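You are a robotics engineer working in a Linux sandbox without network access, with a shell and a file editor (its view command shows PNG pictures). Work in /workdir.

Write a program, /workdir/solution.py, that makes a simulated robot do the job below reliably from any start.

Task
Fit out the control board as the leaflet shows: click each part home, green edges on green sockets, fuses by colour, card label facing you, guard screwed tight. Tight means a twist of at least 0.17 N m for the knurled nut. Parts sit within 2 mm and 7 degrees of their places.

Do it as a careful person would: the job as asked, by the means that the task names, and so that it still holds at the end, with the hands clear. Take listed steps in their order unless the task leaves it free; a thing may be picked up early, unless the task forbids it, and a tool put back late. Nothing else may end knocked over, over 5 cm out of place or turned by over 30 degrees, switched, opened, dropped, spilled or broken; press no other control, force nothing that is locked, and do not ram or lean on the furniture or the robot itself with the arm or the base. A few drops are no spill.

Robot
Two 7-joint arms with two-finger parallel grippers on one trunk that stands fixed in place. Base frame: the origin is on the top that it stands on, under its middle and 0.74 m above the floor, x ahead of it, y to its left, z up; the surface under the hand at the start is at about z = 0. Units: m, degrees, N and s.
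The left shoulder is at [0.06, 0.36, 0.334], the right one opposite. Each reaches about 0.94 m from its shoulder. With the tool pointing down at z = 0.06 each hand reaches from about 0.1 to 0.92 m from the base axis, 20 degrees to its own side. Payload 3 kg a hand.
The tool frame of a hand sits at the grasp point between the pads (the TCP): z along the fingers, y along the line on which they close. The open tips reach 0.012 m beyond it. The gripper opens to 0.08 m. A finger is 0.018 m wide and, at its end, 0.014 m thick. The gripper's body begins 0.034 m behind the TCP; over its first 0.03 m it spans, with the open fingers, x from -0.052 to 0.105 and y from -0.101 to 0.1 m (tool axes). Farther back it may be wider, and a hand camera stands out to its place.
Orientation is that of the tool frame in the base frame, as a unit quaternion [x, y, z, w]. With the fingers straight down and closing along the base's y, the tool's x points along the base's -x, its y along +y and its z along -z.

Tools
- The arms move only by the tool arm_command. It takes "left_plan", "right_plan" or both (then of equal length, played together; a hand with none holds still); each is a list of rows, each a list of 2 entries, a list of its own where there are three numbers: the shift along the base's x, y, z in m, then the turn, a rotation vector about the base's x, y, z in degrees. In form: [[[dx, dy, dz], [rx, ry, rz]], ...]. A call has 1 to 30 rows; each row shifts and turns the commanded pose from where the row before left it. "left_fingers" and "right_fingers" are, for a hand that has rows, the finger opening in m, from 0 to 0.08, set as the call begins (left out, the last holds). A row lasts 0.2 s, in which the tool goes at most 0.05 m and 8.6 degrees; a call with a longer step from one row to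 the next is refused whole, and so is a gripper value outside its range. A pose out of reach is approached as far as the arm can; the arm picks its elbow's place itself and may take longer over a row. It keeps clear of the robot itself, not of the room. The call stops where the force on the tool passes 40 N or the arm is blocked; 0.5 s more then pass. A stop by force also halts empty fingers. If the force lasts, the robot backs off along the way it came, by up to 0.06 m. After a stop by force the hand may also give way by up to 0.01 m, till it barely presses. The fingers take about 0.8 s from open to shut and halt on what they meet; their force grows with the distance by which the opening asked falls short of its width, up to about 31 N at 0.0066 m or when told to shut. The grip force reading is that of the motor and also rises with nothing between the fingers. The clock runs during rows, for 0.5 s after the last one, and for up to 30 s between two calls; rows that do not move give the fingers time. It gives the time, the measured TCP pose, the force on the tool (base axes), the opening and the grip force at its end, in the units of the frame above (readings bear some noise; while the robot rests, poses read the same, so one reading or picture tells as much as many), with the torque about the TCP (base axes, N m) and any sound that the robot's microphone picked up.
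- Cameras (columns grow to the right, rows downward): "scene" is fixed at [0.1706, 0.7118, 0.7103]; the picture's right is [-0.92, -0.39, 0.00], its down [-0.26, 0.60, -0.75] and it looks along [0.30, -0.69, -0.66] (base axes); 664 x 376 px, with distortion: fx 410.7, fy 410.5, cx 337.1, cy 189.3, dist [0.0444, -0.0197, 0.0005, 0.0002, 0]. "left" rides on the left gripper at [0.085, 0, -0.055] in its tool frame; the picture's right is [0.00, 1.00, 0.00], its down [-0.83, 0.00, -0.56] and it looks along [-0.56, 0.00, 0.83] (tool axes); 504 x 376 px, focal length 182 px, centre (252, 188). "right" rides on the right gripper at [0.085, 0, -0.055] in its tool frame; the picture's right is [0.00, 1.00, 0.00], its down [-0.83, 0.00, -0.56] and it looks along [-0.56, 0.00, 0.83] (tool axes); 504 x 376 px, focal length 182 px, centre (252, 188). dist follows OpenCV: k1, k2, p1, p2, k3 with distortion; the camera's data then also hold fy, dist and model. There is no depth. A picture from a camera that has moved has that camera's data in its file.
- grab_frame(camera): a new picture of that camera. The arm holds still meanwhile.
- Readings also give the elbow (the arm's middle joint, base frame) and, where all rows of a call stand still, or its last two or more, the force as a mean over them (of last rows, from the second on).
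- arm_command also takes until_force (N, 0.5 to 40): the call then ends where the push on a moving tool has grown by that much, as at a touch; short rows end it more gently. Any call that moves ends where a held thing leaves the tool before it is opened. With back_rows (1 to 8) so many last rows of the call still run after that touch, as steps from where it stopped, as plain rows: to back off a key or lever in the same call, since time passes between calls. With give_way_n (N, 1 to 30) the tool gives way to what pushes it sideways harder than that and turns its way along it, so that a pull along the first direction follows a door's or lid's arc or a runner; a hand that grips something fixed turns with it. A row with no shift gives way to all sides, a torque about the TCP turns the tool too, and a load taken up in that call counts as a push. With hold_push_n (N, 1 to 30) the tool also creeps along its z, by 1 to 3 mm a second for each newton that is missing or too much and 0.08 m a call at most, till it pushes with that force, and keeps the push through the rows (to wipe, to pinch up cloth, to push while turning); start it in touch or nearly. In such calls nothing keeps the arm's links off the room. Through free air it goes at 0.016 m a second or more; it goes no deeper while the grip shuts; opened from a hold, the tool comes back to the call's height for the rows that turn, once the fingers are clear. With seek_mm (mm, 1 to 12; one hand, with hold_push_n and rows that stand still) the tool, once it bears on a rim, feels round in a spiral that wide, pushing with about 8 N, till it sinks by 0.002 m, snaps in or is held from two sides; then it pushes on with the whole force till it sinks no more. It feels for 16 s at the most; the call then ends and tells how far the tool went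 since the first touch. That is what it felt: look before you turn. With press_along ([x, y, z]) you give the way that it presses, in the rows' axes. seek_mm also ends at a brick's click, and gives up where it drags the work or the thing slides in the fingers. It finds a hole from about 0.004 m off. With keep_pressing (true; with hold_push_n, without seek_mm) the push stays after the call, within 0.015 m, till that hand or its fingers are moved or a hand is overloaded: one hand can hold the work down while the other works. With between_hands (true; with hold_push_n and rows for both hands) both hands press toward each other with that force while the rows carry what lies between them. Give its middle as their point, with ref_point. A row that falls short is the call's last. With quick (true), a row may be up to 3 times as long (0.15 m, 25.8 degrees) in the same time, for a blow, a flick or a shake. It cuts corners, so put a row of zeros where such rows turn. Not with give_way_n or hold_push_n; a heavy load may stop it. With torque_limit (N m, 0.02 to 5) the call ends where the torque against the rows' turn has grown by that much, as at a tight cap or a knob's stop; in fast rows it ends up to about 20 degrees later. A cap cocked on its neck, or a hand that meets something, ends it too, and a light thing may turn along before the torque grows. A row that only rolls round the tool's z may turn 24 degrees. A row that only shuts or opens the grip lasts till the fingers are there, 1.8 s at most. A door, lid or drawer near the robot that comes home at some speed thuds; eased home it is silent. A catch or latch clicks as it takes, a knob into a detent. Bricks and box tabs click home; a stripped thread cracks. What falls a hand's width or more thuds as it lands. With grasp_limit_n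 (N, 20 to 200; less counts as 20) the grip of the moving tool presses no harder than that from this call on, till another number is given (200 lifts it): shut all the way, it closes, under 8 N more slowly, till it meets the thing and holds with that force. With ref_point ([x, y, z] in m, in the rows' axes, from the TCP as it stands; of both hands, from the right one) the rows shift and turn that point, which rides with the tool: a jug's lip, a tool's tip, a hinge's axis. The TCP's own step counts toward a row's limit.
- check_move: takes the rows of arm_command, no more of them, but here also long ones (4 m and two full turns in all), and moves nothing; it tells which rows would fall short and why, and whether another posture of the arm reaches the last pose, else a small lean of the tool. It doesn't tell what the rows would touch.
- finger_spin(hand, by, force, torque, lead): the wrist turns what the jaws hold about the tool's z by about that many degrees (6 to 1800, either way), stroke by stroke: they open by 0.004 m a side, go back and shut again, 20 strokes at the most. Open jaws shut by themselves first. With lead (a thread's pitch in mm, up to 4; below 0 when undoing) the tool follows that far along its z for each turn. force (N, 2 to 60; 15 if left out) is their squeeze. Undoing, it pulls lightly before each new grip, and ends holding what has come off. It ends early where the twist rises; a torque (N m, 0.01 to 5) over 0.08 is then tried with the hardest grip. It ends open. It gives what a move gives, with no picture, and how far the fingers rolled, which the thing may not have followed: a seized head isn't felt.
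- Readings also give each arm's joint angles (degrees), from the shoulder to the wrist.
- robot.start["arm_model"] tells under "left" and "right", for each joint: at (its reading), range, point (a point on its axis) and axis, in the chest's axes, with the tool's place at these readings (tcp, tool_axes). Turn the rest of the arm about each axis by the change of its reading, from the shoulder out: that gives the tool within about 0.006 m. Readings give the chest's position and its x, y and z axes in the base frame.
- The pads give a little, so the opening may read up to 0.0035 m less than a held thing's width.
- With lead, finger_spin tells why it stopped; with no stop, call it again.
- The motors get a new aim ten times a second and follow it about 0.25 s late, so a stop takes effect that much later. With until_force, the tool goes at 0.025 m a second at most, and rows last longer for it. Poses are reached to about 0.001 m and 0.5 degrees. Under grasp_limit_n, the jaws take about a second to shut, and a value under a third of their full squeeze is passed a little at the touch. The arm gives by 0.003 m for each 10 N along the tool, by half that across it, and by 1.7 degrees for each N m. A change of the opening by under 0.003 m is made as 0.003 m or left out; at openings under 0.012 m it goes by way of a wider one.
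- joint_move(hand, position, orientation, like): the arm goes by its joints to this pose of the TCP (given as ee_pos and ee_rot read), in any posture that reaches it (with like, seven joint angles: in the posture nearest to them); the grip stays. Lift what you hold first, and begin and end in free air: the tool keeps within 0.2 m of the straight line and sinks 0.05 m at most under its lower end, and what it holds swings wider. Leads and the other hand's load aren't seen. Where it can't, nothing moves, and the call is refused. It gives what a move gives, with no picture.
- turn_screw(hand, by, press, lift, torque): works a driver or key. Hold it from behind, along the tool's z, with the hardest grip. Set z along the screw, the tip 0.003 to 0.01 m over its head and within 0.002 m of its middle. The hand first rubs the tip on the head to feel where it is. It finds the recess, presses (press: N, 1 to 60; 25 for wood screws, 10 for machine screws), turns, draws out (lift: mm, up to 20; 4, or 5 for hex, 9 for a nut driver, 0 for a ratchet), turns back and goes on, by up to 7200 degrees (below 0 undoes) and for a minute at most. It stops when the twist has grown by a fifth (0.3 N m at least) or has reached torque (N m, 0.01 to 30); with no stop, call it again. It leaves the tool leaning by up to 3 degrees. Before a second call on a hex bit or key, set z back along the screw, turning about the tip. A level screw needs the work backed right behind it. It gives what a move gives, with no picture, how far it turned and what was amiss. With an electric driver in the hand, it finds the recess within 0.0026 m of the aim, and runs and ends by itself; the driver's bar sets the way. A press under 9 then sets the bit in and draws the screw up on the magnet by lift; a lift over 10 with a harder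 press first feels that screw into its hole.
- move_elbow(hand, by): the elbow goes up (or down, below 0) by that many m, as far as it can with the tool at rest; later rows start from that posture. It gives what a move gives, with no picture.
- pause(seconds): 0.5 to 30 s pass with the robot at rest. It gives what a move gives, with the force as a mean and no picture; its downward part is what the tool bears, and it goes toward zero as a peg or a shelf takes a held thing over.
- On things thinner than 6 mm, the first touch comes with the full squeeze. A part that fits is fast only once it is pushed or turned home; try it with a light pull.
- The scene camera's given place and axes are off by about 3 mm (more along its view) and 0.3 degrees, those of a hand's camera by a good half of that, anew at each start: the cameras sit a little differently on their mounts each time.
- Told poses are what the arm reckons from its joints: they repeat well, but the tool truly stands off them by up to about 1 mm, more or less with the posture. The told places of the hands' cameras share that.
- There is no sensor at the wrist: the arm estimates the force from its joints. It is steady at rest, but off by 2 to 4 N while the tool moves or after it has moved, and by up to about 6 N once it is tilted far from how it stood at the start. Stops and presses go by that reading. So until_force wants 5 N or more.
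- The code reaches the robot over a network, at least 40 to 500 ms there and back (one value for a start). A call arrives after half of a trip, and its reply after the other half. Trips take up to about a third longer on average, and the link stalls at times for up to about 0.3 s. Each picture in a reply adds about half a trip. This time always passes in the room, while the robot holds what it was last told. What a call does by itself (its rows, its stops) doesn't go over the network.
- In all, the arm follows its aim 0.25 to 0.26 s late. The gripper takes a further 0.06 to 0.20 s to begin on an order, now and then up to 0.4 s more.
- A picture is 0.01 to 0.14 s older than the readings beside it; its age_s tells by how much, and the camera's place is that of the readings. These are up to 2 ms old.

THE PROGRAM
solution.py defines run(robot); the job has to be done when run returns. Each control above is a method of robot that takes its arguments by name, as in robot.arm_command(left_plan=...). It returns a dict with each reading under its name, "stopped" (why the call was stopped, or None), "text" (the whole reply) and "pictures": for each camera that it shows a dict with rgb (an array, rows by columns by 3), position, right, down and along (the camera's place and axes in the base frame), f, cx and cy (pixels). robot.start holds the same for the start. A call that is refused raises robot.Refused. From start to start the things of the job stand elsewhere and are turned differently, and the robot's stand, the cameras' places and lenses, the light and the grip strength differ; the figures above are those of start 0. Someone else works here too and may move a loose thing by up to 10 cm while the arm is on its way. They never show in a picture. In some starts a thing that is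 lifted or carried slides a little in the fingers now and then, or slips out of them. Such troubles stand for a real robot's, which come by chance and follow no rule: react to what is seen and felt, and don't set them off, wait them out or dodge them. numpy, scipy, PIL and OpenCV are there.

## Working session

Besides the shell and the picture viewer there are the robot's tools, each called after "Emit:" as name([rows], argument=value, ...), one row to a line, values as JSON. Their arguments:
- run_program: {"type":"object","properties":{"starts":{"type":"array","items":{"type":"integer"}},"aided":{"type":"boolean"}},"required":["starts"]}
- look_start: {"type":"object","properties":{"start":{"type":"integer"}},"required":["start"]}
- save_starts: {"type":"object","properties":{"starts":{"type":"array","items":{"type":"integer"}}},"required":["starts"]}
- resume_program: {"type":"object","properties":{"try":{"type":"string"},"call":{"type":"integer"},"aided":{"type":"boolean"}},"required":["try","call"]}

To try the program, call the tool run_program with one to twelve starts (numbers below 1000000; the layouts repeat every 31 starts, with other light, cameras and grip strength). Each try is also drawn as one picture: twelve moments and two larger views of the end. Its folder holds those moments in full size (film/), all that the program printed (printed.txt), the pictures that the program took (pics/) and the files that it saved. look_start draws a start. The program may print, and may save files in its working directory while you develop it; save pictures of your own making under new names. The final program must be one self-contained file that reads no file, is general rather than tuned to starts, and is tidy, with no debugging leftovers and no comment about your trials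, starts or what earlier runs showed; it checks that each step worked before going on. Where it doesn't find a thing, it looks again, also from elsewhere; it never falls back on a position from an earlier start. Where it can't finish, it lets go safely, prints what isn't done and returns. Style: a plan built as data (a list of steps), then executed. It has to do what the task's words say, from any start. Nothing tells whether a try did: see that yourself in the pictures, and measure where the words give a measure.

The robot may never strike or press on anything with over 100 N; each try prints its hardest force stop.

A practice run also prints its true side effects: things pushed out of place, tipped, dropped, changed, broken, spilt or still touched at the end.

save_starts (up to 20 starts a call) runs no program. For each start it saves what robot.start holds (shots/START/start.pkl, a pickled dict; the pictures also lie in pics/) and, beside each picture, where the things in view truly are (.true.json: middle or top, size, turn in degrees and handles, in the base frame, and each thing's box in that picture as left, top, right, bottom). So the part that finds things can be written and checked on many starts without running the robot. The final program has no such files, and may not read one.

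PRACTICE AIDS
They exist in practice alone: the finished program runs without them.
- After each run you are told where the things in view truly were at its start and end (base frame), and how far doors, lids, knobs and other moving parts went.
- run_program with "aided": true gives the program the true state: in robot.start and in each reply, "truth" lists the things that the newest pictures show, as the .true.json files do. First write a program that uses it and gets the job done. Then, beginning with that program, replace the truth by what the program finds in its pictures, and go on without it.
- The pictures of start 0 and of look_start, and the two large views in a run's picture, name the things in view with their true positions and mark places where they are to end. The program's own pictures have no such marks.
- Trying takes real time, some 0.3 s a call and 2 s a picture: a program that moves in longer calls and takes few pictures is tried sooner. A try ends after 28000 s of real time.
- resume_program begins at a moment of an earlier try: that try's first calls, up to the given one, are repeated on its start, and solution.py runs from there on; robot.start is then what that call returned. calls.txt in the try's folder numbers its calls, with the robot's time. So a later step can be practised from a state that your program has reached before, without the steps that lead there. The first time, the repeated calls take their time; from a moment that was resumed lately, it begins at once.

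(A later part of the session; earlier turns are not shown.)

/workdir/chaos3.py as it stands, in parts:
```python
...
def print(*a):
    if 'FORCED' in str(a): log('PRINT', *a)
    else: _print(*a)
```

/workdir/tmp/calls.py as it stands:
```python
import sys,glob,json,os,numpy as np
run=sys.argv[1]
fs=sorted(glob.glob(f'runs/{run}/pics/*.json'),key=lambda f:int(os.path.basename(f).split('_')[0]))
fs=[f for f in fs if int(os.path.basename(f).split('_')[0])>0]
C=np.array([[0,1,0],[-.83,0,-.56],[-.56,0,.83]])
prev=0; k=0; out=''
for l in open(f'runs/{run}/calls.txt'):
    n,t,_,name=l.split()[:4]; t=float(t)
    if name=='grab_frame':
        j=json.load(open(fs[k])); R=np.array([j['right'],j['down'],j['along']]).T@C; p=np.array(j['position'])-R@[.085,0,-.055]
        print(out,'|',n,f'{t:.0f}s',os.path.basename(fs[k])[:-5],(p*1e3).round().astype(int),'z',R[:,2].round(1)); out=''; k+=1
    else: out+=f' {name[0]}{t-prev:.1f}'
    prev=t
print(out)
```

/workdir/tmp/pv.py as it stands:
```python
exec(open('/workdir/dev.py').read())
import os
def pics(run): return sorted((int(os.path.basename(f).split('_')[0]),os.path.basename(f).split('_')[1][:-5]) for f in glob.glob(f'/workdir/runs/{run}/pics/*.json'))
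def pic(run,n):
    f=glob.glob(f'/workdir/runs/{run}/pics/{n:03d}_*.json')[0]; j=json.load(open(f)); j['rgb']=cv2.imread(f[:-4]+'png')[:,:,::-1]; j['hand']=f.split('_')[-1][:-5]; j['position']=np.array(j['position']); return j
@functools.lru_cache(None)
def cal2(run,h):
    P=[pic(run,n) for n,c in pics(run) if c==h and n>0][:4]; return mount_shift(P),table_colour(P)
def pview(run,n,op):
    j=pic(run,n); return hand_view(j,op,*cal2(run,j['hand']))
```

```bash
cd /workdir; grep -n "def get_rid" -A45 src/i_work.py; grep -n "UNSEEN" src/*.py; grep -n "def route" -A60 src/*.py | head -120
```

```text
374:    def get_rid(self, arm):
375-        """Puts down what the hand holds: a known load on a free spot, or else on whatever is below it."""
376-        for _ in range(4 if arm.load else 0):
377-            with contextlib.suppress(Unreachable, ValueError):
378-                return self.put_down(arm, self.planner.spare_pose(arm))
379-        arm.feel_to(arm.pose.raised(-arm.pose.p[2]))
380-        arm.release(SPARE)
381-        arm.shift(Z * HOVER, 0.015)
382-        raise Lost(f'the {arm.hand} hand has set its load down where it was')
383-
384-    def withdraw(self):
385-        """Puts down whatever is held, and takes both hands out of the way."""
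386-        for arm in sorted(self.arms.values(), key=lambda arm: bool(arm.load)):
387-            try:
388-                if arm.load or arm.is_gripping():
389-                    self.get_rid(arm)
390-            except self.troubles as setback:
391-                print(setback)
392-                self.looks = 0
393-            with contextlib.suppress(*self.troubles):
394-                self.rest(arm)
395-
396-    def carry_out(self, step, later):
397-        """Does one step, with fresh looks and further tries where it goes wrong, and tells whether it is done."""
398-        look = not self.looks
399-        for _ in range(TRIES):
400-            try:
401-                if look:
402-                    self.survey([step, *later])
403-                step.action(self, self.fetch(step), step)
404-                return True
405-            except self.troubles as setback:
406-                print(f'{step.name}: {setback}')
407-                self.withdraw()
408-                look = type(setback) not in (Setback, Unreachable) or not self.looks
409-        return False
410-
411-    def check_over(self, steps):
412-        """Takes a last look at the board, and reports the steps whose parts don't show in their places."""
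413-        try:
414-            views = [self.table.prepare(view) for view in self.views_from(LOOKOUTS[0])]
415-            for step, thing in zip(steps, self.table.seated):
416-                if not self.table.is_seen(views, thing):
417-                    print('Not seen in its place:', step.name)
418-        except self.troubles as setback:
419-            print('No last look:', setback)
src/f_table.py:6:UNSEEN = [block(400, -1120, 1600, 1000, 0, 280), block(400, 1200, 1600, 1000, 0, 280)]
src/f_table.py:43:        return MAST_BLOCKS + BASE_BLOCKS + UNSEEN + self.clutter + near
src/g_arms.py:158:def route(hand, first, last, balls, blocks, shunned):
src/g_arms.py-159-    """The postures by which the hand, its load and the forearm get clear from first to last; none if they can't."""
src/g_arms.py-160-    ends = [tool_at(hand, q) for q in (first, last)]
src/g_arms.py-161-    room, arm_room = clearances(carried(balls, ends), blocks, 0.05), arm_gaps(hand, [first, last], blocks)
src/g_arms.py-162-    if min(room[1], arm_room[1]) < -0.01:
src/g_arms.py-163-        return []
src/g_arms.py-164-
src/g_arms.py-165-    def clear(chain):
src/g_arms.py-166-        poses = [tool_at(hand, q) for q in chain]
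src/g_arms.py-167-        off = np.array([[norm(pose.p - end.p) + 0.04 * norm(pose.R - end.R) for end in ends] for pose in poses])
src/g_arms.py-168-        needed = np.minimum((room + 0.15 * off).min(1) - 0.003, margin)
src/g_arms.py-169-        return np.all([clearances(carried(balls, poses), blocks, 0.05) > needed,
src/g_arms.py-170-                       arm_gaps(hand, chain, blocks) > min(*arm_room, margin / 2, 0.011) - 0.005,
src/g_arms.py-171-                       *[np.linalg.norm(chain - (a + b) / 2, axis=1) > 0.3 * norm(b - a) for a, b in shunned]], 0)
src/g_arms.py-172-
src/g_arms.py-173-    between = stations(hand, first, last)
src/g_arms.py-174-    for margin in (0.044, 0.022, 0.011, 0.006):
src/g_arms.py-175-        if way := shortest(hand, np.vstack([first, last, between[clear(between)]]), clear):
src/g_arms.py-176-            return way
src/g_arms.py-177-    return []
src/g_arms.py-178-
src/g_arms.py-179-
src/g_arms.py-180-# ---------------------------------------------------------------- driving the arms
src/g_arms.py-181-
src/g_arms.py-182-class Setback(Exception):
src/g_arms.py-183-    """A step did not go as planned."""
src/g_arms.py-184-
src/g_arms.py-185-
src/g_arms.py-186-class Lost(Setback):
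src/g_arms.py-187-    """A part is not where or how it was taken to be."""
src/g_arms.py-188-
src/g_arms.py-189-
src/g_arms.py-190-class Unreachable(Setback):
src/g_arms.py-191-    """An arm finds no way to a pose."""
src/g_arms.py-192-
src/g_arms.py-193-
src/g_arms.py-194-def rows_through(start, poses):
src/g_arms.py-195-    return [[(b.p - a.p).tolist(), turn_between(a.R, b.R).tolist()] for a, b in zip([start] + poses, poses)]
src/g_arms.py-196-
src/g_arms.py-197-
src/g_arms.py-198-STILL = [[0.0, 0.0, 0.0], [0.0, 0.0, 0.0]]
src/g_arms.py-199-
src/g_arms.py-200-
src/g_arms.py-201-class Arm:
src/g_arms.py-202-    """One arm with its hand camera. load is what it holds, with its pose in the tool frame."""
src/g_arms.py-203-
src/g_arms.py-204-    def __init__(self, robot, readings, hand):
src/g_arms.py-205-        self.robot, self.readings, self.hand = robot, readings, hand
src/g_arms.py-206-        self.load = self.grasp = self.restful = None
src/g_arms.py-207-        self.clicked = False
src/g_arms.py-208-        self.shunned = []           # the pairs of postures between which it has not got through
src/g_arms.py-209-        self.mount, self.white = np.zeros(3), np.full(3, 128.0)
src/g_arms.py-210-
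src/g_arms.py-211-    def read(self, name):
src/g_arms.py-212-        return np.array(self.readings[f'{self.hand}_{name}'], float)
src/g_arms.py-213-
src/g_arms.py-214-    @property
src/g_arms.py-215-    def pose(self):
src/g_arms.py-216-        return Pose(self.read('ee_pos'), Rotation.from_quat(self.read('ee_rot')).as_matrix())
src/g_arms.py-217-
src/g_arms.py-218-    @property
```

```bash
cd /workdir; cat runs/056_start407/printed.txt | head -40; echo ----; cat runs/056_start408/printed.txt | head -30; echo ---; cat runs/056_start406/printed.txt | head -40; grep -n "stop" runs/056_start406/calls.txt | head -20; head -5 runs/056_start406/calls.txt
```

```text
driver E0: the stepper driver is no longer where it was
driver Y: the stepper driver is no longer where it was
the right hand has set its load down where it was
driver Y: the right hand does not get to [ 0.24 -0.71  0.33]
driver Y: the right hand does not get to [ 0.24 -0.71  0.33]
driver Y: the right hand does not get to [ 0.24 -0.71  0.33]
driver Y: the right hand does not get to [ 0.24 -0.71  0.33]
driver Y: the right hand does not get to [ 0.24 -0.71  0.33]
driver Y: the right hand does not get to [ 0.24 -0.71  0.33]
driver Y: the right hand does not get to [ 0.24 -0.71  0.33]
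driver Y: the right hand does not get to [ 0.24 -0.71  0.33]
driver Y: the right hand does not get to [ 0.24 -0.71  0.33]
driver Y: the right hand does not get to [ 0.24 -0.71  0.33]
driver Y: the right hand does not get to [ 0.24 -0.71  0.33]
Not done: driver Y, driver X, blue fuse, yellow fuse, wireless module, memory card, guard, right nut, left nut
----
driver X: the stepper driver is no longer where it was
blue fuse: the blue fuse slipped out of the left hand
blue fuse: no blue fuse is found within reach
blue fuse: no blue fuse is found within reach
blue fuse: no blue fuse is found within reach
blue fuse: no blue fuse is found within reach
blue fuse: no blue fuse is found within reach
blue fuse: no blue fuse is found within reach
blue fuse: no blue fuse is found within reach
blue fuse: no blue fuse is found within reach
blue fuse: no blue fuse is found within reach
blue fuse: no blue fuse is found within reach
blue fuse: no blue fuse is found within reach
Not done: blue fuse, yellow fuse, wireless module, memory card, guard, right nut, left nut
---
driver Z: the stepper driver slipped out of the right hand
yellow fuse: the yellow fuse slipped out of the right hand
yellow fuse: no yellow fuse is found within reach
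yellow fuse: no yellow fuse is found within reach
yellow fuse: no yellow fuse is found within reach
yellow fuse: no yellow fuse is found within reach
yellow fuse: no yellow fuse is found within reach
yellow fuse: no yellow fuse is found within reach
yellow fuse: the right hand did not get hold of the yellow fuse
yellow fuse: the left hand did not get hold of the yellow fuse
yellow fuse: the yellow fuse is no longer where it was
1 1.5 s arm_command
2 2.9 s arm_command
3 4.0 s joint_move
4 6.9 s joint_move
5 7.2 s grab_frame
```

```bash
cd /workdir; sed -n 1,373p src/i_work.py
```

```text
# ---------------------------------------------------------------- the work

LOOKOUTS = [                    # camera places (x, y to the hand's own side, z), for a first look and for further ones
    [(0.40, 0.42, 0.38), (0.40, 0.15, 0.38), (0.26, 0.15, 0.27), (0.27, 0.42, 0.27)],
    [(0.44, 0.28, 0.39), (0.33, 0.28, 0.25), (0.33, 0.06, 0.25), (0.22, 0.20, 0.23)],
    [(0.44, 0.57, 0.38), (0.49, 0.46, 0.38)]]
TRIES = 12
PITCH = 1 * MM                  # of the studs' thread
TWIST = 0.2                     # N m: a little more than a tight nut has to bear


def lookout(hand, x, y, z):
    """The tool's pose in which the hand's camera looks straight down from that place."""
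    axes = Ry(34.2) @ DOWN
    return Pose((x, y * SIDES[hand], z) - axes @ CAMERA.p, axes)


class Fitter:
    """Carries out the steps with both arms."""

    def __init__(self, robot):
        readings = dict(robot.start)
        self.arms = {hand: Arm(robot, readings, hand) for hand in SIDES}
        self.table = Table()
        self.planner = Planner(self.table)
        self.troubles = (Setback, robot.Refused, ValueError, cv2.error)
        self.looks = 0          # how many sets of lookouts the present knowledge comes from

    # getting about

    def go_to(self, arm, posture):
        """Swings the arm to the posture by a clear route, or another if that one fails, and tells whether it got there."""
        blocks = self.table.blocks() + TABLE_TOP + self.arms[OTHER[arm.hand]].blocks()
        for _ in range(3):
            way = route(arm.hand, arm.joints, posture, arm.balls(), blocks, arm.shunned)
            if not way:
                arm.shunned.clear()
                return False
            for before, station in zip([arm.joints] + way, way):
                if not arm.swing(station):
                    if not arm.is_at(tool_at(arm.hand, before)):
                        arm.swing(before)
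                    break
            else:
                return True
        return False

    def travel(self, arm, goal, fingers=None, then=()):
        """Takes the hand through free air to the goal, in a posture in which it can go on through the poses."""
        chain = easy_chain(arm.hand, [goal, *then])
        if fingers is not None:
            arm.open_to(fingers)
        if chain is not None and not self.go_to(arm, chain[0]):
            self.go_to(arm, easiest(postures(arm.hand, lookout(arm.hand, *LOOKOUTS[0][0]))))
            self.go_to(arm, chain[0])
        if not arm.is_at(goal) or (then and not arm.can_follow(then)):
            self.planner.bar(arm.hand, goal)
            raise Unreachable(f'the {arm.hand} hand does not get to {np.round(goal.p, 2)}')

    def rest(self, arm):
        if not arm.is_at(rest_pose(arm.hand), 0.02):
            self.travel(arm, rest_pose(arm.hand))

    # looking

    def views_from(self, places):
        """The pictures that each hand in turn takes from those lookouts."""
        views = []
        for arm in sorted(self.arms.values(), key=lambda arm: arm.is_at(rest_pose(arm.hand), 0.02)):
            pictures = []
            for place in places:
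                with contextlib.suppress(Unreachable):
                    self.travel(arm, lookout(arm.hand, *place), 0.08)
                    pictures.append(arm.picture())
            if len(pictures) > 2:
                arm.mount, arm.white = mount_shift(pictures), table_colour(pictures)
            views += [hand_view(picture, arm.opening, arm.mount, arm.white) for picture in pictures]
            self.rest(arm)
        return views

    def survey(self, steps):
        """Looks the table over from above; when called again, from further places too."""
        self.looks = min(self.looks + 1, len(LOOKOUTS))
        self.table.survey(self.views_from(sum(LOOKOUTS[:self.looks], [])), steps)
        self.planner.known.clear()

    def look_again(self, arm, thing):
        seen = self.table.seen_again(arm.look(), thing)
        if not seen:
            raise Lost(f'the {thing.kind.name} is no longer where it was')
        self.table.loose[self.table.loose.index(thing)] = seen
        return seen

    # taking, passing and putting down

    def fetch(self, step):
        """Gets a part of the step's kind into a hand that can seat it, and gives that arm."""
        for _ in range(10):
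            way = self.planner.best_way(step)
            if not way:
                self.planner.barred.clear()
                raise Lost(f'no {step.kind.name} is found within reach')
            arm = self.arms[way.hand]
            self.rest(self.arms[OTHER[arm.hand]])
            if way.drag is not None:
                self.drag(arm, way.thing.pose @ way.grasp.pose, way.drag)
                raise Lost(f'the {step.kind.name} had to be dragged out of a tight spot')
            unread = step.kind is CARD and way.thing.pose.R[2, 1] > -0.5 and not self.table.is_racked(way.thing)
            if not self.take(arm, way.thing, way.grasp):
                continue
            if way.aside or way.meeting or unread or not self.table.is_at_place(arm.held, step):
                lifted = arm.pose.raised(LIFT)
                arm.follow(line(arm.pose, lifted, 0.005) + line(lifted, lifted.backed(HOVER), 0.015))
            if way.aside:
                self.put_down(arm, way.aside)
                continue
            if unread:
                self.check_label(arm)
            return self.pass_on(arm, way) if way.meeting else arm
        raise Setback(f'the {step.kind.name} does not come to hand')

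    def take(self, arm, thing, grasp):
        """Takes hold of the thing, unless the hand doesn't get there or a closer look shows it lying otherwise."""
        hover, *onward = approach(thing.pose @ grasp.pose)
        try:
            self.travel(arm, hover, grasp.opening, onward)
        except Unreachable:
            return False
        seen = self.look_again(arm, thing)
        if norm(seen.middle - thing.middle) > 0.006 or norm(turn_between(seen.pose.R, thing.pose.R)) > 10:
            return False
        grasp = self.planner.eased(seen, grasp) or grasp
        tool = seen.pose @ grasp.pose
        arm.open_to(grasp.opening)
        arm.follow(line(arm.pose, tool.backed(0.04), 0.012) + line(tool.backed(0.04), tool.backed(0.025)))
        if not (self.reach_in(arm, tool, seen) and arm.pinch(grasp)):
            self.planner.misses += 1
            self.planner.bar(arm.hand, tool)
            arm.move_to(tool.backed(HOVER))
            raise Lost(f'the {arm.hand} hand did not get hold of the {thing.kind.name}')
        self.planner.misses = 0
        self.table.loose.remove(seen)
        arm.hold(seen.kind, grasp, seen.pose.R)
        return True

    def reach_in(self, arm, tool, thing):
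        """Lowers the open fingers round the thing, down to its support if that is close. Tells if they got there."""
        tips = carried(hand_balls(round(arm.opening / MM)), [tool])
        if clearances(tips, self.table.blocks(thing) + TABLE_TOP)[0] > 1.2 * MM:
            arm.ease_to(tool)
        elif not (arm.ease_to(tool.raised(0.002)) or arm.feel_to(tool.raised(-0.0045))):
            arm.move_to(tool)
        return arm.is_at(tool)

    def drag(self, arm, tool, shift):
        self.travel(arm, tool.raised(LIFT), 0, [tool, tool.shifted(shift)])
        self.planner.bar(arm.hand, tool)
        self.planner.misses = 0
        arm.feel_to(tool.raised(-0.008))
        arm.shift(shift, 0.002, hold_push_n=6, press_along=[0, 0, -1], give_way_n=15)
        arm.shift(Z * LIFT - unit(shift) * 2 * MM)

    def put_down(self, arm, pose):
        """Sets the load down at the pose; again and at a slant, if the jaws then find it hanging on a pad."""
        tool = pose @ arm.load.pose.inverse()
        self.travel(arm, tool.backed(HOVER).raised(LIFT), then=[tool.raised(LIFT), tool])
        self.table.loose.append(Thing(arm.load.kind, arm.load.kind.settled(pose)))
        for slant in (0, -10, 10, -15, 15, -10, 10):
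            slanted = tool @ Pose(R=Ry(slant))
            arm.move_to(slanted.raised(0.025), 0.015)
            arm.feel_to(slanted.raised(-0.004))
            arm.release(SPARE)
            arm.move_to(tool.backed(0.04), 0.015)
            if not arm.pinch(arm.grasp):
                break
        arm.move_to(tool.backed(HOVER))

    def pass_on(self, giver, way):
        """Holds the load out for the other hand to take, and gives that arm."""
        taker, second = self.arms[OTHER[giver.hand]], way.second
        offered = way.meeting @ way.grasp.pose
        self.travel(giver, offered, then=[offered.backed(HOVER)])
        giver.inspect_load(giver.look())
        tool = giver.held.pose @ second.pose
        self.travel(taker, tool.backed(0.045), second.opening, [tool])
        try:
            seen = giver.seen_from(taker.look(), giver.load)
            tool = Pose(seen.middle - giver.held.middle) @ tool
            taker.move_to(tool.backed(0.018), 0.012)
            taker.ease_to(tool)
            if not (taker.is_at(tool, 0.0025) and taker.pinch(second)):
                self.planner.bar(taker.hand, tool)
                raise Setback(f'the {taker.hand} hand did not get hold of the {seen.kind.name}')
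        except Setback:
            taker.move_to(tool.backed(HOVER), 0.015)
            raise
        taker.hold(seen.kind, second, UPRIGHT)
        giver.release(SPARE)
        giver.move_to(giver.pose.backed(HOVER), 0.015)
        self.rest(giver)
        return taker

    def check_label(self, holder):
        """Shows a card to the other hand, from one side after another, until its label tells how it is held."""
        looker, grasp, shares = self.arms[OTHER[holder.hand]], holder.grasp, np.array([0.05, 0, 0, 0])
        for sight in CARD_VIEWS[:2] if grasp.pose.p[2] < CARD.middle[2] else CARD_VIEWS[2:]:
            unsure = np.diff(np.sort(shares))[-1] < 0.15
            if unsure and can_pass(grasp, sight) and (shown := self.planner.meeting(holder.hand, grasp, sight)[1]):
                self.travel(holder, shown @ grasp.pose)
                self.travel(looker, shown @ sight.pose, sight.width)
                view = looker.look()
                self.rest(looker)
                shares += [holder.seen_from(view, Thing(CARD, holder.load.pose @ turn)).share for turn in CARD_TURNS]
        if shares.argmax():
            turn = CARD_TURNS[shares.argmax()]
            holder.hold(CARD, replace(grasp, pose=turn @ grasp.pose), holder.restful @ turn.R)
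            raise Setback('the card is held the wrong way round')

    def check_collar(self, arm, view, context):
        """Makes sure from the hand's own picture that it holds a nut with the collar down."""
        over = refined_in_hand(view, Thing(NUT, arm.grasp.pose.inverse() @ NUT_OVER), context)
        if over.share > arm.load.share:
            arm.hold(NUT, replace(arm.grasp, pose=NUT_OVER @ arm.grasp.pose), NUT_OVER.R)
            raise Setback('the nut is held upside down')

    # seating

    def aim(self, arm, step):
        """Hovers over the step's place, looks at it and at the load, and gives the tool's pose with the part home."""
        effort, seat = self.planner.seating(arm.hand, arm.load.pose, arm.grasp.width, step)
        if effort == NEVER:
            raise Setback(f'the {arm.hand} hand does not reach the place')
        home = self.table.board.pose @ seat @ arm.load.pose.inverse()
        self.travel(arm, home.raised(step.rim + 0.02), then=[home])
        view = arm.look()
        seated = joined(*[thing.mesh for thing in self.table.seated])
        hidden = View(view.image, view.p, view.R, view.f, view.centre, view.blocker + arm.held.mesh + seated)
        board = refined([hidden], self.table.board, (3, 3, 1.5, 1), (1.6, 1.0, 0.6, 0.6), 2)
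        arm.inspect_load(view, board.mesh + seated)
        if is_turned_about([view], arm.held, 15):
            raise Setback(f'the {step.kind.name} is held the wrong way round')
        if step.kind is NUT:
            self.check_collar(arm, view, board.mesh + seated)
        return board.pose @ seat @ arm.load.pose.inverse()

    def lower(self, arm, home, step):
        """Lowers the load until it bears on something, and tells how far it then is above home."""
        above = home.raised(step.rim + 0.005)
        if arm.pose.p[2] < above.p[2]:
            arm.shift(Z * (above.p[2] - arm.pose.p[2]), 0.005)
        arm.move_to(above, 0.008)
        if arm.feel_to(home.raised(-0.003)):
            arm.bear_down(6)
        return arm.pose.p[2] - home.p[2]

    def gauge(self, arm, step):
        """Like aim, whose picture leaves open how far off the load is along the line of sight: setting it on the rim tells."""
        home = self.aim(arm, step)
        self.lower(arm, (home @ arm.load.pose).turned(Rz(step.skew)) @ arm.load.pose.inverse(), step)
        touched = arm.pose.p[2] - step.rim
        if abs(touched - home.p[2]) > 0.002:
            arm.shift(Z * 0.01, 0.005)
            home = self.aim(arm, step)
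        sight = home.R @ (CAMERA.p - arm.load.pose.p)
        return home.shifted(sight * np.clip(touched - home.p[2], -0.004, 0.004) / sight[2])

    def set_on(self, arm, step):
        """Brings the load to bear on its place, where it may stand already, and gives the tool's pose with it home."""
        if self.table.is_at_place(arm.held, step):
            home = arm.pose.raised(step.seat.p[2] - arm.held.pose.p[2])
            arm.bear_down(6)
        else:
            home = self.gauge(arm, step)
            self.lower(arm, home, step)
        return home

    def leave(self, arm, step):
        """Lets go of the seated load and lifts the hand off."""
        self.table.seated.append(Thing(step.kind, self.table.board.pose @ step.seat))
        arm.release(0.008)
        arm.shift(Z * 0.05, 0.015)

    def click_home(self, arm, step):
        arm.clicked = False
        for radius in (1.2, 2.5, 3.5):
            home = self.set_on(arm, step)
            if arm.pose.p[2] - home.p[2] > step.rim - MM:
                arm.bear_down(10, seek_mm=radius)
            if arm.pose.p[2] - home.p[2] < step.rim - MM and self.press(arm, home):
                return self.leave(arm, step)
            arm.shift(Z * (step.rim + 0.015), 0.005)
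        raise Lost(f'the {step.kind.name} does not click home')

    def press(self, arm, home):
        """Presses straight down, harder and harder, until the load has clicked and bears firmly, and then eases off."""
        start, given = arm.force, np.zeros(3)
        for _ in range(14):
            if arm.force[2] > (13 if arm.clicked else 32) or arm.pose.p[2] < home.p[2] - 0.007:
                break
            shift = np.r_[(arm.force - start)[:2] * 0.1, max((arm.force[2] - 35) * 0.3, -2)] * MM
            given += shift
            if arm.play([[shift.tolist(), STILL[1]], STILL]):
                return arm.clicked
        if arm.force[2] > 6:
            arm.shift(np.r_[-given[:2], (arm.force[2] - 3) * 0.3 * MM], 0.005)
        return arm.clicked

    def lay_on(self, arm, step):
        for _ in range(3):
            home = self.aim(arm, step)
            if self.lower(arm, home, step) > 0.004:
                arm.bear_down(8, seek_mm=3.5)
            if arm.pose.p[2] - home.p[2] < 0.003:
                return self.leave(arm, step)
            arm.shift(Z * 0.02, 0.005)
        raise Lost(f'the {step.kind.name} does not go down over the posts')

    def screw_on(self, arm, step):
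        """Starts the nut on its stud and runs it down until it is tight."""
        _, start, sweep = self.planner.stroke(arm.hand, step)
        for _ in range(3):
            seat = self.set_on(arm, step) @ arm.load.pose
            if self.start_thread(arm, sweep):
                break
            arm.shift(Z * 0.02, 0.005)
        else:
            raise Lost('the nut does not take on its stud')
        arm.load = None
        seat = seat.raised(max(step.seat.p[2] + 0.5 * MM - seat.p[2], 0))       # so that the fingertips clear the guard
        try:
            self.run_down(arm, Pose(seat.p + Z * arm.grasp.pose.p[2], start), step.rim, sweep)
        finally:
            arm.release(SPARE)
            arm.shift(Z * 0.05, 0.015)
        self.table.seated.append(Thing(NUT, seat))

    def start_thread(self, arm, sweep):
        """Turns the held nut about its own axis, and tells whether it then withstands a light pull."""
        nut, grip = arm.held.pose, arm.load.pose.inverse()
        arm.follow([nut.turned(Rz(-turn)).raised(-PITCH * turn / 360) @ grip for turn in np.arange(7.5, sweep + 1, 7.5)])
        before = arm.pose
        arm.shift(Z * 0.005, 0.002)
        holds = arm.pose.p[2] - before.p[2] < 1.5 * MM
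        if holds:
            arm.shift(Z * -0.004)
        return holds

    def run_down(self, arm, low, height, sweep):
        """Turns the nut down its stud, and on until it resists at once twice running. Then the pads slip on it."""
        sink, firm = PITCH * sweep / 360, []
        for above in np.arange(height - sink, 0, -sink):
            self.grip_again(arm, low.raised(above))
            arm.roll(-sweep, min(sink, above))
        while firm[-2:] != [True, True]:
            if len(firm) == 16:
                raise Lost('the nut does not get tight')
            self.grip_again(arm, low)
            firm.append(bool(arm.roll(-sweep, torque_limit=TWIST)) and arm.rolled_from(low) < 45)
        for _ in range(5):
            self.grip_again(arm, low)
            arm.roll(-min(sweep, 135))

    def grip_again(self, arm, tool):
        arm.release(SPARE)
        arm.shift(Z * 3 * MM)
        arm.roll(arm.rolled_from(tool))
        arm.move_to(tool)
        arm.set_fingers(0)

    # the whole job
```

```bash
cd /workdir; sed -n 218,400p src/g_arms.py; ls runs/056_start407 runs/056_start407/film
```

```text
    @property
    def opening(self):
        return float(self.read('opening'))

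    @property
    def joints(self):
        return self.read('joint angles')

    @property
    def held(self):
        """The load as it now stands in the base frame."""
        return Thing(self.load.kind, self.pose @ self.load.pose)

    @property
    def force(self):
        return self.read('contact_force')

    def is_gripping(self):
        """Whether the jaws press on anything, which may also be a load that slipped and was caught again."""
        return self.opening > 0.15 * MM and self.read('grip_force') > 12

    def is_at(self, pose, within=0.004):
        return norm(self.pose.p - pose.p) < within and norm(turn_between(self.pose.R, pose.R)) < 2.5

    def balls(self):
        balls = hand_balls(round(self.opening / MM))
        return np.vstack([balls, balls_in(self.load.blocks)]) if self.load else balls

    def blocks(self):
        """The hand, its load and the forearm as an obstacle."""
        hand = hand_blocks(self.opening) + (self.load.blocks if self.load else [])
        return placed(hand, self.pose) + [Block(Pose(ball[:3]), np.array([0, 0, 0.05]), 0.055)
                                          for ball in arm_balls(self.hand, self.joints)]

    def note(self, reply):
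        """Takes in a move's reply and tells why it was stopped, if it was. Raises Lost if the load is gone."""
        self.readings.update(reply)
        self.clicked |= bool(re.search(r'^heard.*(snap|click)', reply['text'], re.MULTILINE))
        if self.load and ('left the tool' in (reply['stopped'] or '') or self.opening < 0.5 * MM):
            name, self.load = self.load.kind.name, None
            raise Lost(f'the {name} slipped out of the {self.hand} hand')
        return reply['stopped']

    def play(self, rows, fingers=None, **options):
        if fingers is not None:
            options[self.hand + '_fingers'] = float(np.clip(fingers, 0, 0.08))
        for first in range(0, len(rows), 30):
            if stopped := self.note(self.robot.arm_command(**{self.hand + '_plan': rows[first:first + 30]}, **options)):
                return stopped
        return None

    def swing(self, posture):
        """Goes to the posture in stretches short enough to keep to the joints' straight way. Tells if it got there."""
        for q in stretches(self.hand, self.joints, posture):
            before, tool = self.joints, tool_at(self.hand, q)
            try:
                stopped = self.note(self.robot.joint_move(
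                    hand=self.hand, position=tool.p.tolist(), like=q.tolist(),
                    orientation=Rotation.from_matrix(tool.R).as_quat().tolist()))
            except self.robot.Refused:
                poses = [tool_at(self.hand, step) for step in joint_line(before, q, 10)]
                path = [pose for a, b in zip([self.pose] + poses, poses) for pose in line(a, b)]
                stopped = not self.can_follow(poses) or self.follow(path)
            if stopped or not self.is_at(tool, 0.01):
                self.shunned.append((before, q))
                return False
        return True

    def can_follow(self, poses):
        try:
            reply = self.robot.check_move(**{self.hand + '_plan': rows_through(self.pose, list(poses))})
        except self.robot.Refused:
            return False
        return not reply.get(f'{self.hand} hand would fall short')

    def follow(self, path, fingers=None, **options):
        return self.play(rows_through(self.pose, path), fingers, **options)

    def move_to(self, goal, step=0.02, **options):
        return self.follow(line(self.pose, goal, step), **options)

    def shift(self, vector, step=0.01, **options):
        """Shifts the commanded pose, which under load lies beyond the measured one."""
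        return self.move_to(self.pose.shifted(vector), step, **options)

    def feel_to(self, goal):
        """Moves slowly toward the goal and tells whether it met something."""
        return bool(self.move_to(goal, 0.002, until_force=6))

    def ease_to(self, goal):
        """Like feel_to, with a second try if it ends well short: the arm's own friction can feel like a touch."""
        met = self.feel_to(goal)
        return met if self.is_at(goal, 0.0025 if met else 0.0015) else self.feel_to(goal)

    def bear_down(self, force, **options):
        self.play([STILL] * 3, hold_push_n=force, press_along=[0, 0, -1], **options)

    def roll(self, degrees, sink=0.0, **options):
        """Turns the hand counterclockwise about the vertical through its TCP."""
        count = int(abs(degrees) // 23) + 1
        return self.play([[[0, 0, -sink / count], [0, 0, degrees / count]]] * count, **options)

    def rolled_from(self, tool):
        """How far the hand has turned clockwise from that pose."""
        return (heading(tool.R) - heading(self.pose.R) + 30) % 360 - 30

    def set_fingers(self, opening):
        self.play([STILL], opening)

    def open_to(self, opening):
        if abs(self.opening - opening) > 2 * MM:
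            self.set_fingers(opening)

    def pinch(self, grasp):
        """Shuts the jaws and tells whether they hold something as wide as the grasp has it; if not, they open again."""
        self.set_fingers(0)
        if max(grasp.width - grasp.slack - 3.5 * MM, 0.5 * MM) < self.opening < grasp.width + 3 * MM:
            return True
        self.set_fingers(grasp.opening)
        return False

    def hold(self, kind, grasp, restful):
        """Notes what the hand now holds and how, and an attitude in which that can be put down."""
        self.load, self.grasp, self.restful = Thing(kind, grasp.pose.inverse()), grasp, restful

    def inspect_load(self, view, context=NOTHING):
        """Finds out from the hand's own picture how the load now sits between the pads."""
        seen = refined_in_hand(view, Thing(self.load.kind, self.grasp.pose.inverse()), context)
        if seen.share > 0.1:
            self.load = seen

    def seen_from(self, view, load):
        """The load in the base frame, as a picture of the other hand's camera shows it."""
        guess, pads = Thing(load.kind, self.pose @ load.pose), pads_mesh(self.opening).placed(self.pose)
        return refined([view], guess, (2, 2, 2, 0.5), (2.0, 1.2, 0.8, 0.6), context=pads)

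    def release(self, by):
        self.load = None
        self.set_fingers(max(self.grasp.width + by, 0.014))

    def picture(self):
        return self.robot.grab_frame(camera=self.hand)['pictures'][self.hand]

    def look(self):
        return hand_view(self.picture(), self.opening, self.mount, self.white)
runs/056_start407:
calls.txt
film
film.png
pics
printed.txt
solution.py

runs/056_start407/film:
00_0s.png
01_23s.png
02_71s.png
03_96s.png
04_115s.png
05_173s.png
06_205s.png
07_280s.png
08_328s.png
09_433s.png
10_535s.png
11_649s.png
```

```bash
cd /workdir; timeout 20 python tmp/calls.py 056_start407 | tail -n 150 | cut -c1-200 | head -120; cat tmp/d1.py
```

```text
 a1.7 a1.3 j1.4 | 4 4s 004_left [439 421 288] z [-0.6  0.  -0.8]
 j1.2 j2.4 | 7 8s 008_left [439 151 287] z [-0.6 -0.  -0.8]
 j2.5 | 9 11s 011_left [299 150 177] z [-0.6  0.  -0.8]
 j2.3 j1.2 | 12 14s 014_left [310 419 177] z [-0.6 -0.  -0.8]
 j2.8 j1.3 j1.4 | 16 20s 019_right [ 440 -419  286] z [-0.6  0.  -0.8]
 j1.1 j2.0 | 19 23s 023_right [ 440 -149  286] z [-0.6 -0.  -0.8]
 j1.7 | 21 25s 025_right [ 300 -149  176] z [-0.6  0.  -0.8]
 j1.6 j1.3 | 24 28s 028_right [ 310 -420  176] z [-0.6  0.  -0.8]
 j2.2 j1.5 j2.0 a31.2 j1.3 j1.3 j1.8 c0.2 | 33 70s 039_left [367 285  76] z [-0.2  0.2 -1. ]
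 a1.5 a3.2 a1.3 a2.2 j2.3 j2.1 j2.2 c0.1 | 42 85s 051_left [ 441 -218  119] z [ 0.  -0.7 -0.7]
 a1.9 j1.6 j1.6 j1.8 c0.1 | 48 92s 058_right [ 440 -273  159] z [ 0.   0.7 -0.7]
 a1.4 a2.6 a1.2 a1.0 a1.4 j2.0 j1.7 j1.8 j2.5 j2.3 j1.0 j2.0 j1.9 j1.0 c0.1 | 64 116s 078_right [242  35  70] z [ 0.  0. -1.]
 a2.6 a1.8 a1.2 a1.0 a1.2 a2.0 a1.2 a1.0 a1.0 a0.9 a1.4 a1.4 a31.0 j1.3 j1.9 j1.9 c0.2 | 82 169s 099_right [237 299  66] z [-0.5 -0.2 -0.9]
 j4.0 j2.3 j2.5 a1.2 j1.1 j2.5 | 89 183s 108_left [439 422 287] z [-0.6 -0.  -0.8]
 j2.1 | 91 185s 110_left [439 151 288] z [-0.6 -0.  -0.8]
 j2.5 | 93 188s 112_left [300 151 177] z [-0.6  0.  -0.8]
 j2.0 | 95 190s 114_left [309 421 177] z [-0.6  0.  -0.8]
 j1.2 j1.9 | 98 193s 118_left [480 281 298] z [-0.6  0.  -0.8]
 j1.4 j1.2 | 101 196s 121_left [370 280 157] z [-0.6 -0.  -0.8]
 j2.2 | 103 198s 123_left [370  62 157] z [-0.6 -0.  -0.8]
 j2.6 | 105 201s 125_left [260 200 137] z [-0.6 -0.  -0.8]
 j2.2 j1.9 j1.2 a1.2 j1.9 j1.8 | 112 211s 133_right [ 439 -420  286] z [-0.6 -0.  -0.8]
 j2.7 | 114 214s 135_right [ 440 -150  286] z [-0.6  0.  -0.8]
 j1.8 | 116 216s 138_right [ 300 -150  176] z [-0.6 -0.  -0.8]
 j2.0 | 118 218s 140_right [ 310 -420  176] z [-0.6 -0.  -0.8]
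 j2.1 | 120 220s 142_right [ 480 -280  296] z [-0.6  0.  -0.8]
 j2.0 | 122 222s 144_right [ 370 -280  156] z [-0.6  0.  -0.8]
 j1.7 | 124 224s 146_right [370 -59 156] z [-0.6 -0.  -0.8]
 j1.9 | 126 226s 148_right [ 260 -200  136] z [-0.6 -0.  -0.8]
 j1.5 j2.6 j1.8 j1.3 a31.2 j1.7 j2.1 j2.0 j2.2 j2.1 c0.1 | 138 275s 162_left [285 244  76] z [ 0.3  0.  -1. ]
 a1.5 a3.2 a1.1 a2.5 j2.6 j2.3 j2.2 j2.5 c0.1 | 148 293s 173_left [ 441 -219  120] z [-0.  -0.7 -0.7]
 a1.8 j2.2 j2.4 c0.1 | 153 300s 179_right [ 441 -273  160] z [ 0.   0.7 -0.7]
 a1.3 a2.6 a1.0 a1.1 a1.4 j2.4 j2.0 j1.9 j1.9 j1.9 j1.8 j1.0 c0.1 | 167 320s 194_right [243  62  70] z [-0.  0. -1.]
 a2.7 a1.6 a1.2 a1.0 a1.3 a2.1 a1.2 a1.1 a0.8 a1.4 a2.1 a31.1 j2.5 j1.2 c0.1 | 183 372s 212_right [206 227  67] z [-0.5  0.1 -0.9]
 a1.8 a3.2 a1.4 a1.0 a2.2 j2.2 j2.5 c0.2 a1.4 a3.6 a1.0 a1.2 a1.2 a1.2 a1.0 j2.5 j2.3 j1.3 j3.0 j1.9 j3.0 c0.1 | 206 411s 237_left [ 260 -149   76] z [ 0.   0.3 -1. ]
 a2.6 a3.2 a1.3 a2.2 j2.1 j2.3 c0.1 | 214 425s 245_left [ 441 -217  119] z [ 0.  -0.7 -0.7]
 a1.5 j1.9 j1.9 j2.0 c0.1 | 220 433s 251_right [ 441 -274  159] z [ 0.   0.7 -0.7]
 a1.4 a2.4 a1.0 a1.1 a1.4 j2.7 j2.5 j2.7 j2.8 j1.2 j2.7 j1.8 j1.0 c0.1 | 235 458s 268_right [242  90  70] z [-0.  0. -1.]
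 a2.9 a1.9 a1.2 a0.8 a1.2 a2.2 a1.2 a1.0 a1.1 a1.0 a0.8 a1.4 a1.6 a31.0 j2.3 j2.2 j1.4 c0.2 | 254 513s 288_right [110  73  77] z [-0.2 -0.3 -0.9]
 a1.6 a3.2 a1.4 a0.8 a1.1 a2.3 j2.1 j1.5 c0.1 a1.4 a3.6 a1.2 a1.4 a1.1 a1.0 a3.4 a1.0 a1.2 a1.2 a1.1 a3.7 a1.0 a1.2 a1.3 a1.0 a3.2 a1.1 a1.3 a1.2 a1.1 a3.4 a1.3 a1.2 a1.0 a1.0 a3.6 a1.0 a1.2 a1.0 a1.3
 j4.2 j2.4 j2.1 a6.7 a6.6 a6.6 a6.6 a6.6 a2.0 a1.0 a1.4 a4.1
exec(open('/workdir/tmp/pv.py').read())
run='051_start379'
P=[(n,c) for n,c in pics(run) if n>0]
T=Table()
T.survey([pview(run,n,0.08) for n,c in P[:8]],PLAN)
T.seated=[Thing(s.kind,T.board.pose@s.seat) for s in PLAN[:4]]
vs=[pview(run,n,0.08) for n,c in P if 819<=n<=858]
T.survey(vs,PLAN[4:])
for t in T.things(): print(t.kind.name,t.middle,t.pose.R[2],t.share)
print([ (b.pose.p,b.half) for b in T.clutter if norm(b.pose.p[:2]-(.145,.415))<.2])
print('views',[v.p for v in best_views(vs,np.array([.145,.415,.008]),9)])
pickle.dump(([(t.kind.name,t.pose.p,t.pose.R) for t in T.things()],[(b.pose.p,b.pose.R,b.half) for b in T.clutter]),open('tmp/t379.pkl','wb'))
```

```bash
cd /workdir; ls runs/056_start407/pics | grep png | tail -n 50 | tr '\n' ' '; grep -n "^SPARE\|^HOVER\|^LIFT" src/*.py; grep -n "def spare_pose" -A22 src/*.py; python - <<'E'
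from PIL import Image
import glob
f=sorted(glob.glob('runs/056_start407/pics/*_right.png'))
print(f[-6:])
ims=[Image.open(x).convert('RGB') for x in f[-2:]]+[Image.open('runs/056_start407/film/'+x).convert('RGB') for x in ('10_535s.png','11_649s.png')]
W=Image.new('RGB',(1600,1200))
for i,m in enumerate(ims):
    m.thumbnail((800,600)) if m.width>800 else None
    if m.width<800: m=m.resize((800,int(m.height*800/m.width)))
    W.paste(m,((i%2)*800,(i//2)*600))
W.save('tmp/q1.png')
E
```

```text
000_left.png 000_right.png 000_scene.png 004_left.png 008_left.png 011_left.png 014_left.png 019_right.png 023_right.png 025_right.png 028_right.png 039_left.png 051_left.png 058_right.png 078_right.png 099_right.png 108_left.png 110_left.png 112_left.png 114_left.png 118_left.png 121_left.png 123_left.png 125_left.png 133_right.png 135_right.png 138_right.png 140_right.png 142_right.png 144_right.png 146_right.png 148_right.png 162_left.png 173_left.png 179_right.png 194_right.png 212_right.png 237_left.png 245_left.png 251_right.png 268_right.png 288_right.png 344_left.png src/d_models.py:110:SPARE = 0.012           # how much wider than a part the jaws open, where there is room
src/h_planning.py:5:HOVER = 0.06            # how far the hand stands back from a part to look at it
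src/h_planning.py:6:LIFT = 0.017            # the straight lift that frees a part from its slot
src/h_planning.py:232:    def spare_pose(self, arm):
src/h_planning.py-233-        """Where the arm best puts down a load that it can't seat."""
src/h_planning.py-234-        grasp = Grasp(arm.load.pose.inverse(), arm.grasp.width)
src/h_planning.py-235-        poses = self.free_poses(Thing(arm.load.kind, Pose(arm.pose.p, arm.restful)), 8)
src/h_planning.py-236-        return min(poses, key=lambda pose: self.putting(arm.hand, pose, grasp) + 300 * norm(pose.p - (0.34, 0, 0)))
src/h_planning.py-237-
src/h_planning.py-238-    def rough_takes(self, thing, hand, count=4):
src/h_planning.py-239-        """The easiest ways in which the hand gets hold of the thing at all."""
src/h_planning.py-240-        found = []
src/h_planning.py-241-        for grasp in sorted(rough_grasps(thing), key=lambda grasp: grasp.cost):
src/h_planning.py-242-            if len(found) == count and grasp.cost > found[-1].cost:
src/h_planning.py-243-                break
src/h_planning.py-244-            if eased := self.eased(thing, grasp):
src/h_planning.py-245-                risk = 120 * max(max(missed(thing, tool) for tool in astray(thing.pose @ eased.pose)) / MM - 1.5, 0)
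src/h_planning.py-246-                found = cheapest(found + [Way(self.taking(hand, thing, eased) + risk, thing, hand, eased)], count)
src/h_planning.py-247-        return found
src/h_planning.py-248-
src/h_planning.py-249-    def moves(self, thing):
src/h_planning.py-250-        """The ways in which a hand moves the thing to a free spot."""
src/h_planning.py-251-        first = [way for hand in SIDES for way in self.rough_takes(thing, hand)]
src/h_planning.py-252-        return [replace(way, cost=way.cost + self.putting(way.hand, pose, way.grasp), aside=pose)
src/h_planning.py-253-                for pose in self.free_poses(thing, 8) for way in first]
src/h_planning.py-254-
['runs/056_start407/pics/179_right.png', 'runs/056_start407/pics/194_right.png', 'runs/056_start407/pics/212_right.png', 'runs/056_start407/pics/251_right.png', 'runs/056_start407/pics/268_right.png', 'runs/056_start407/pics/288_right.png']
```

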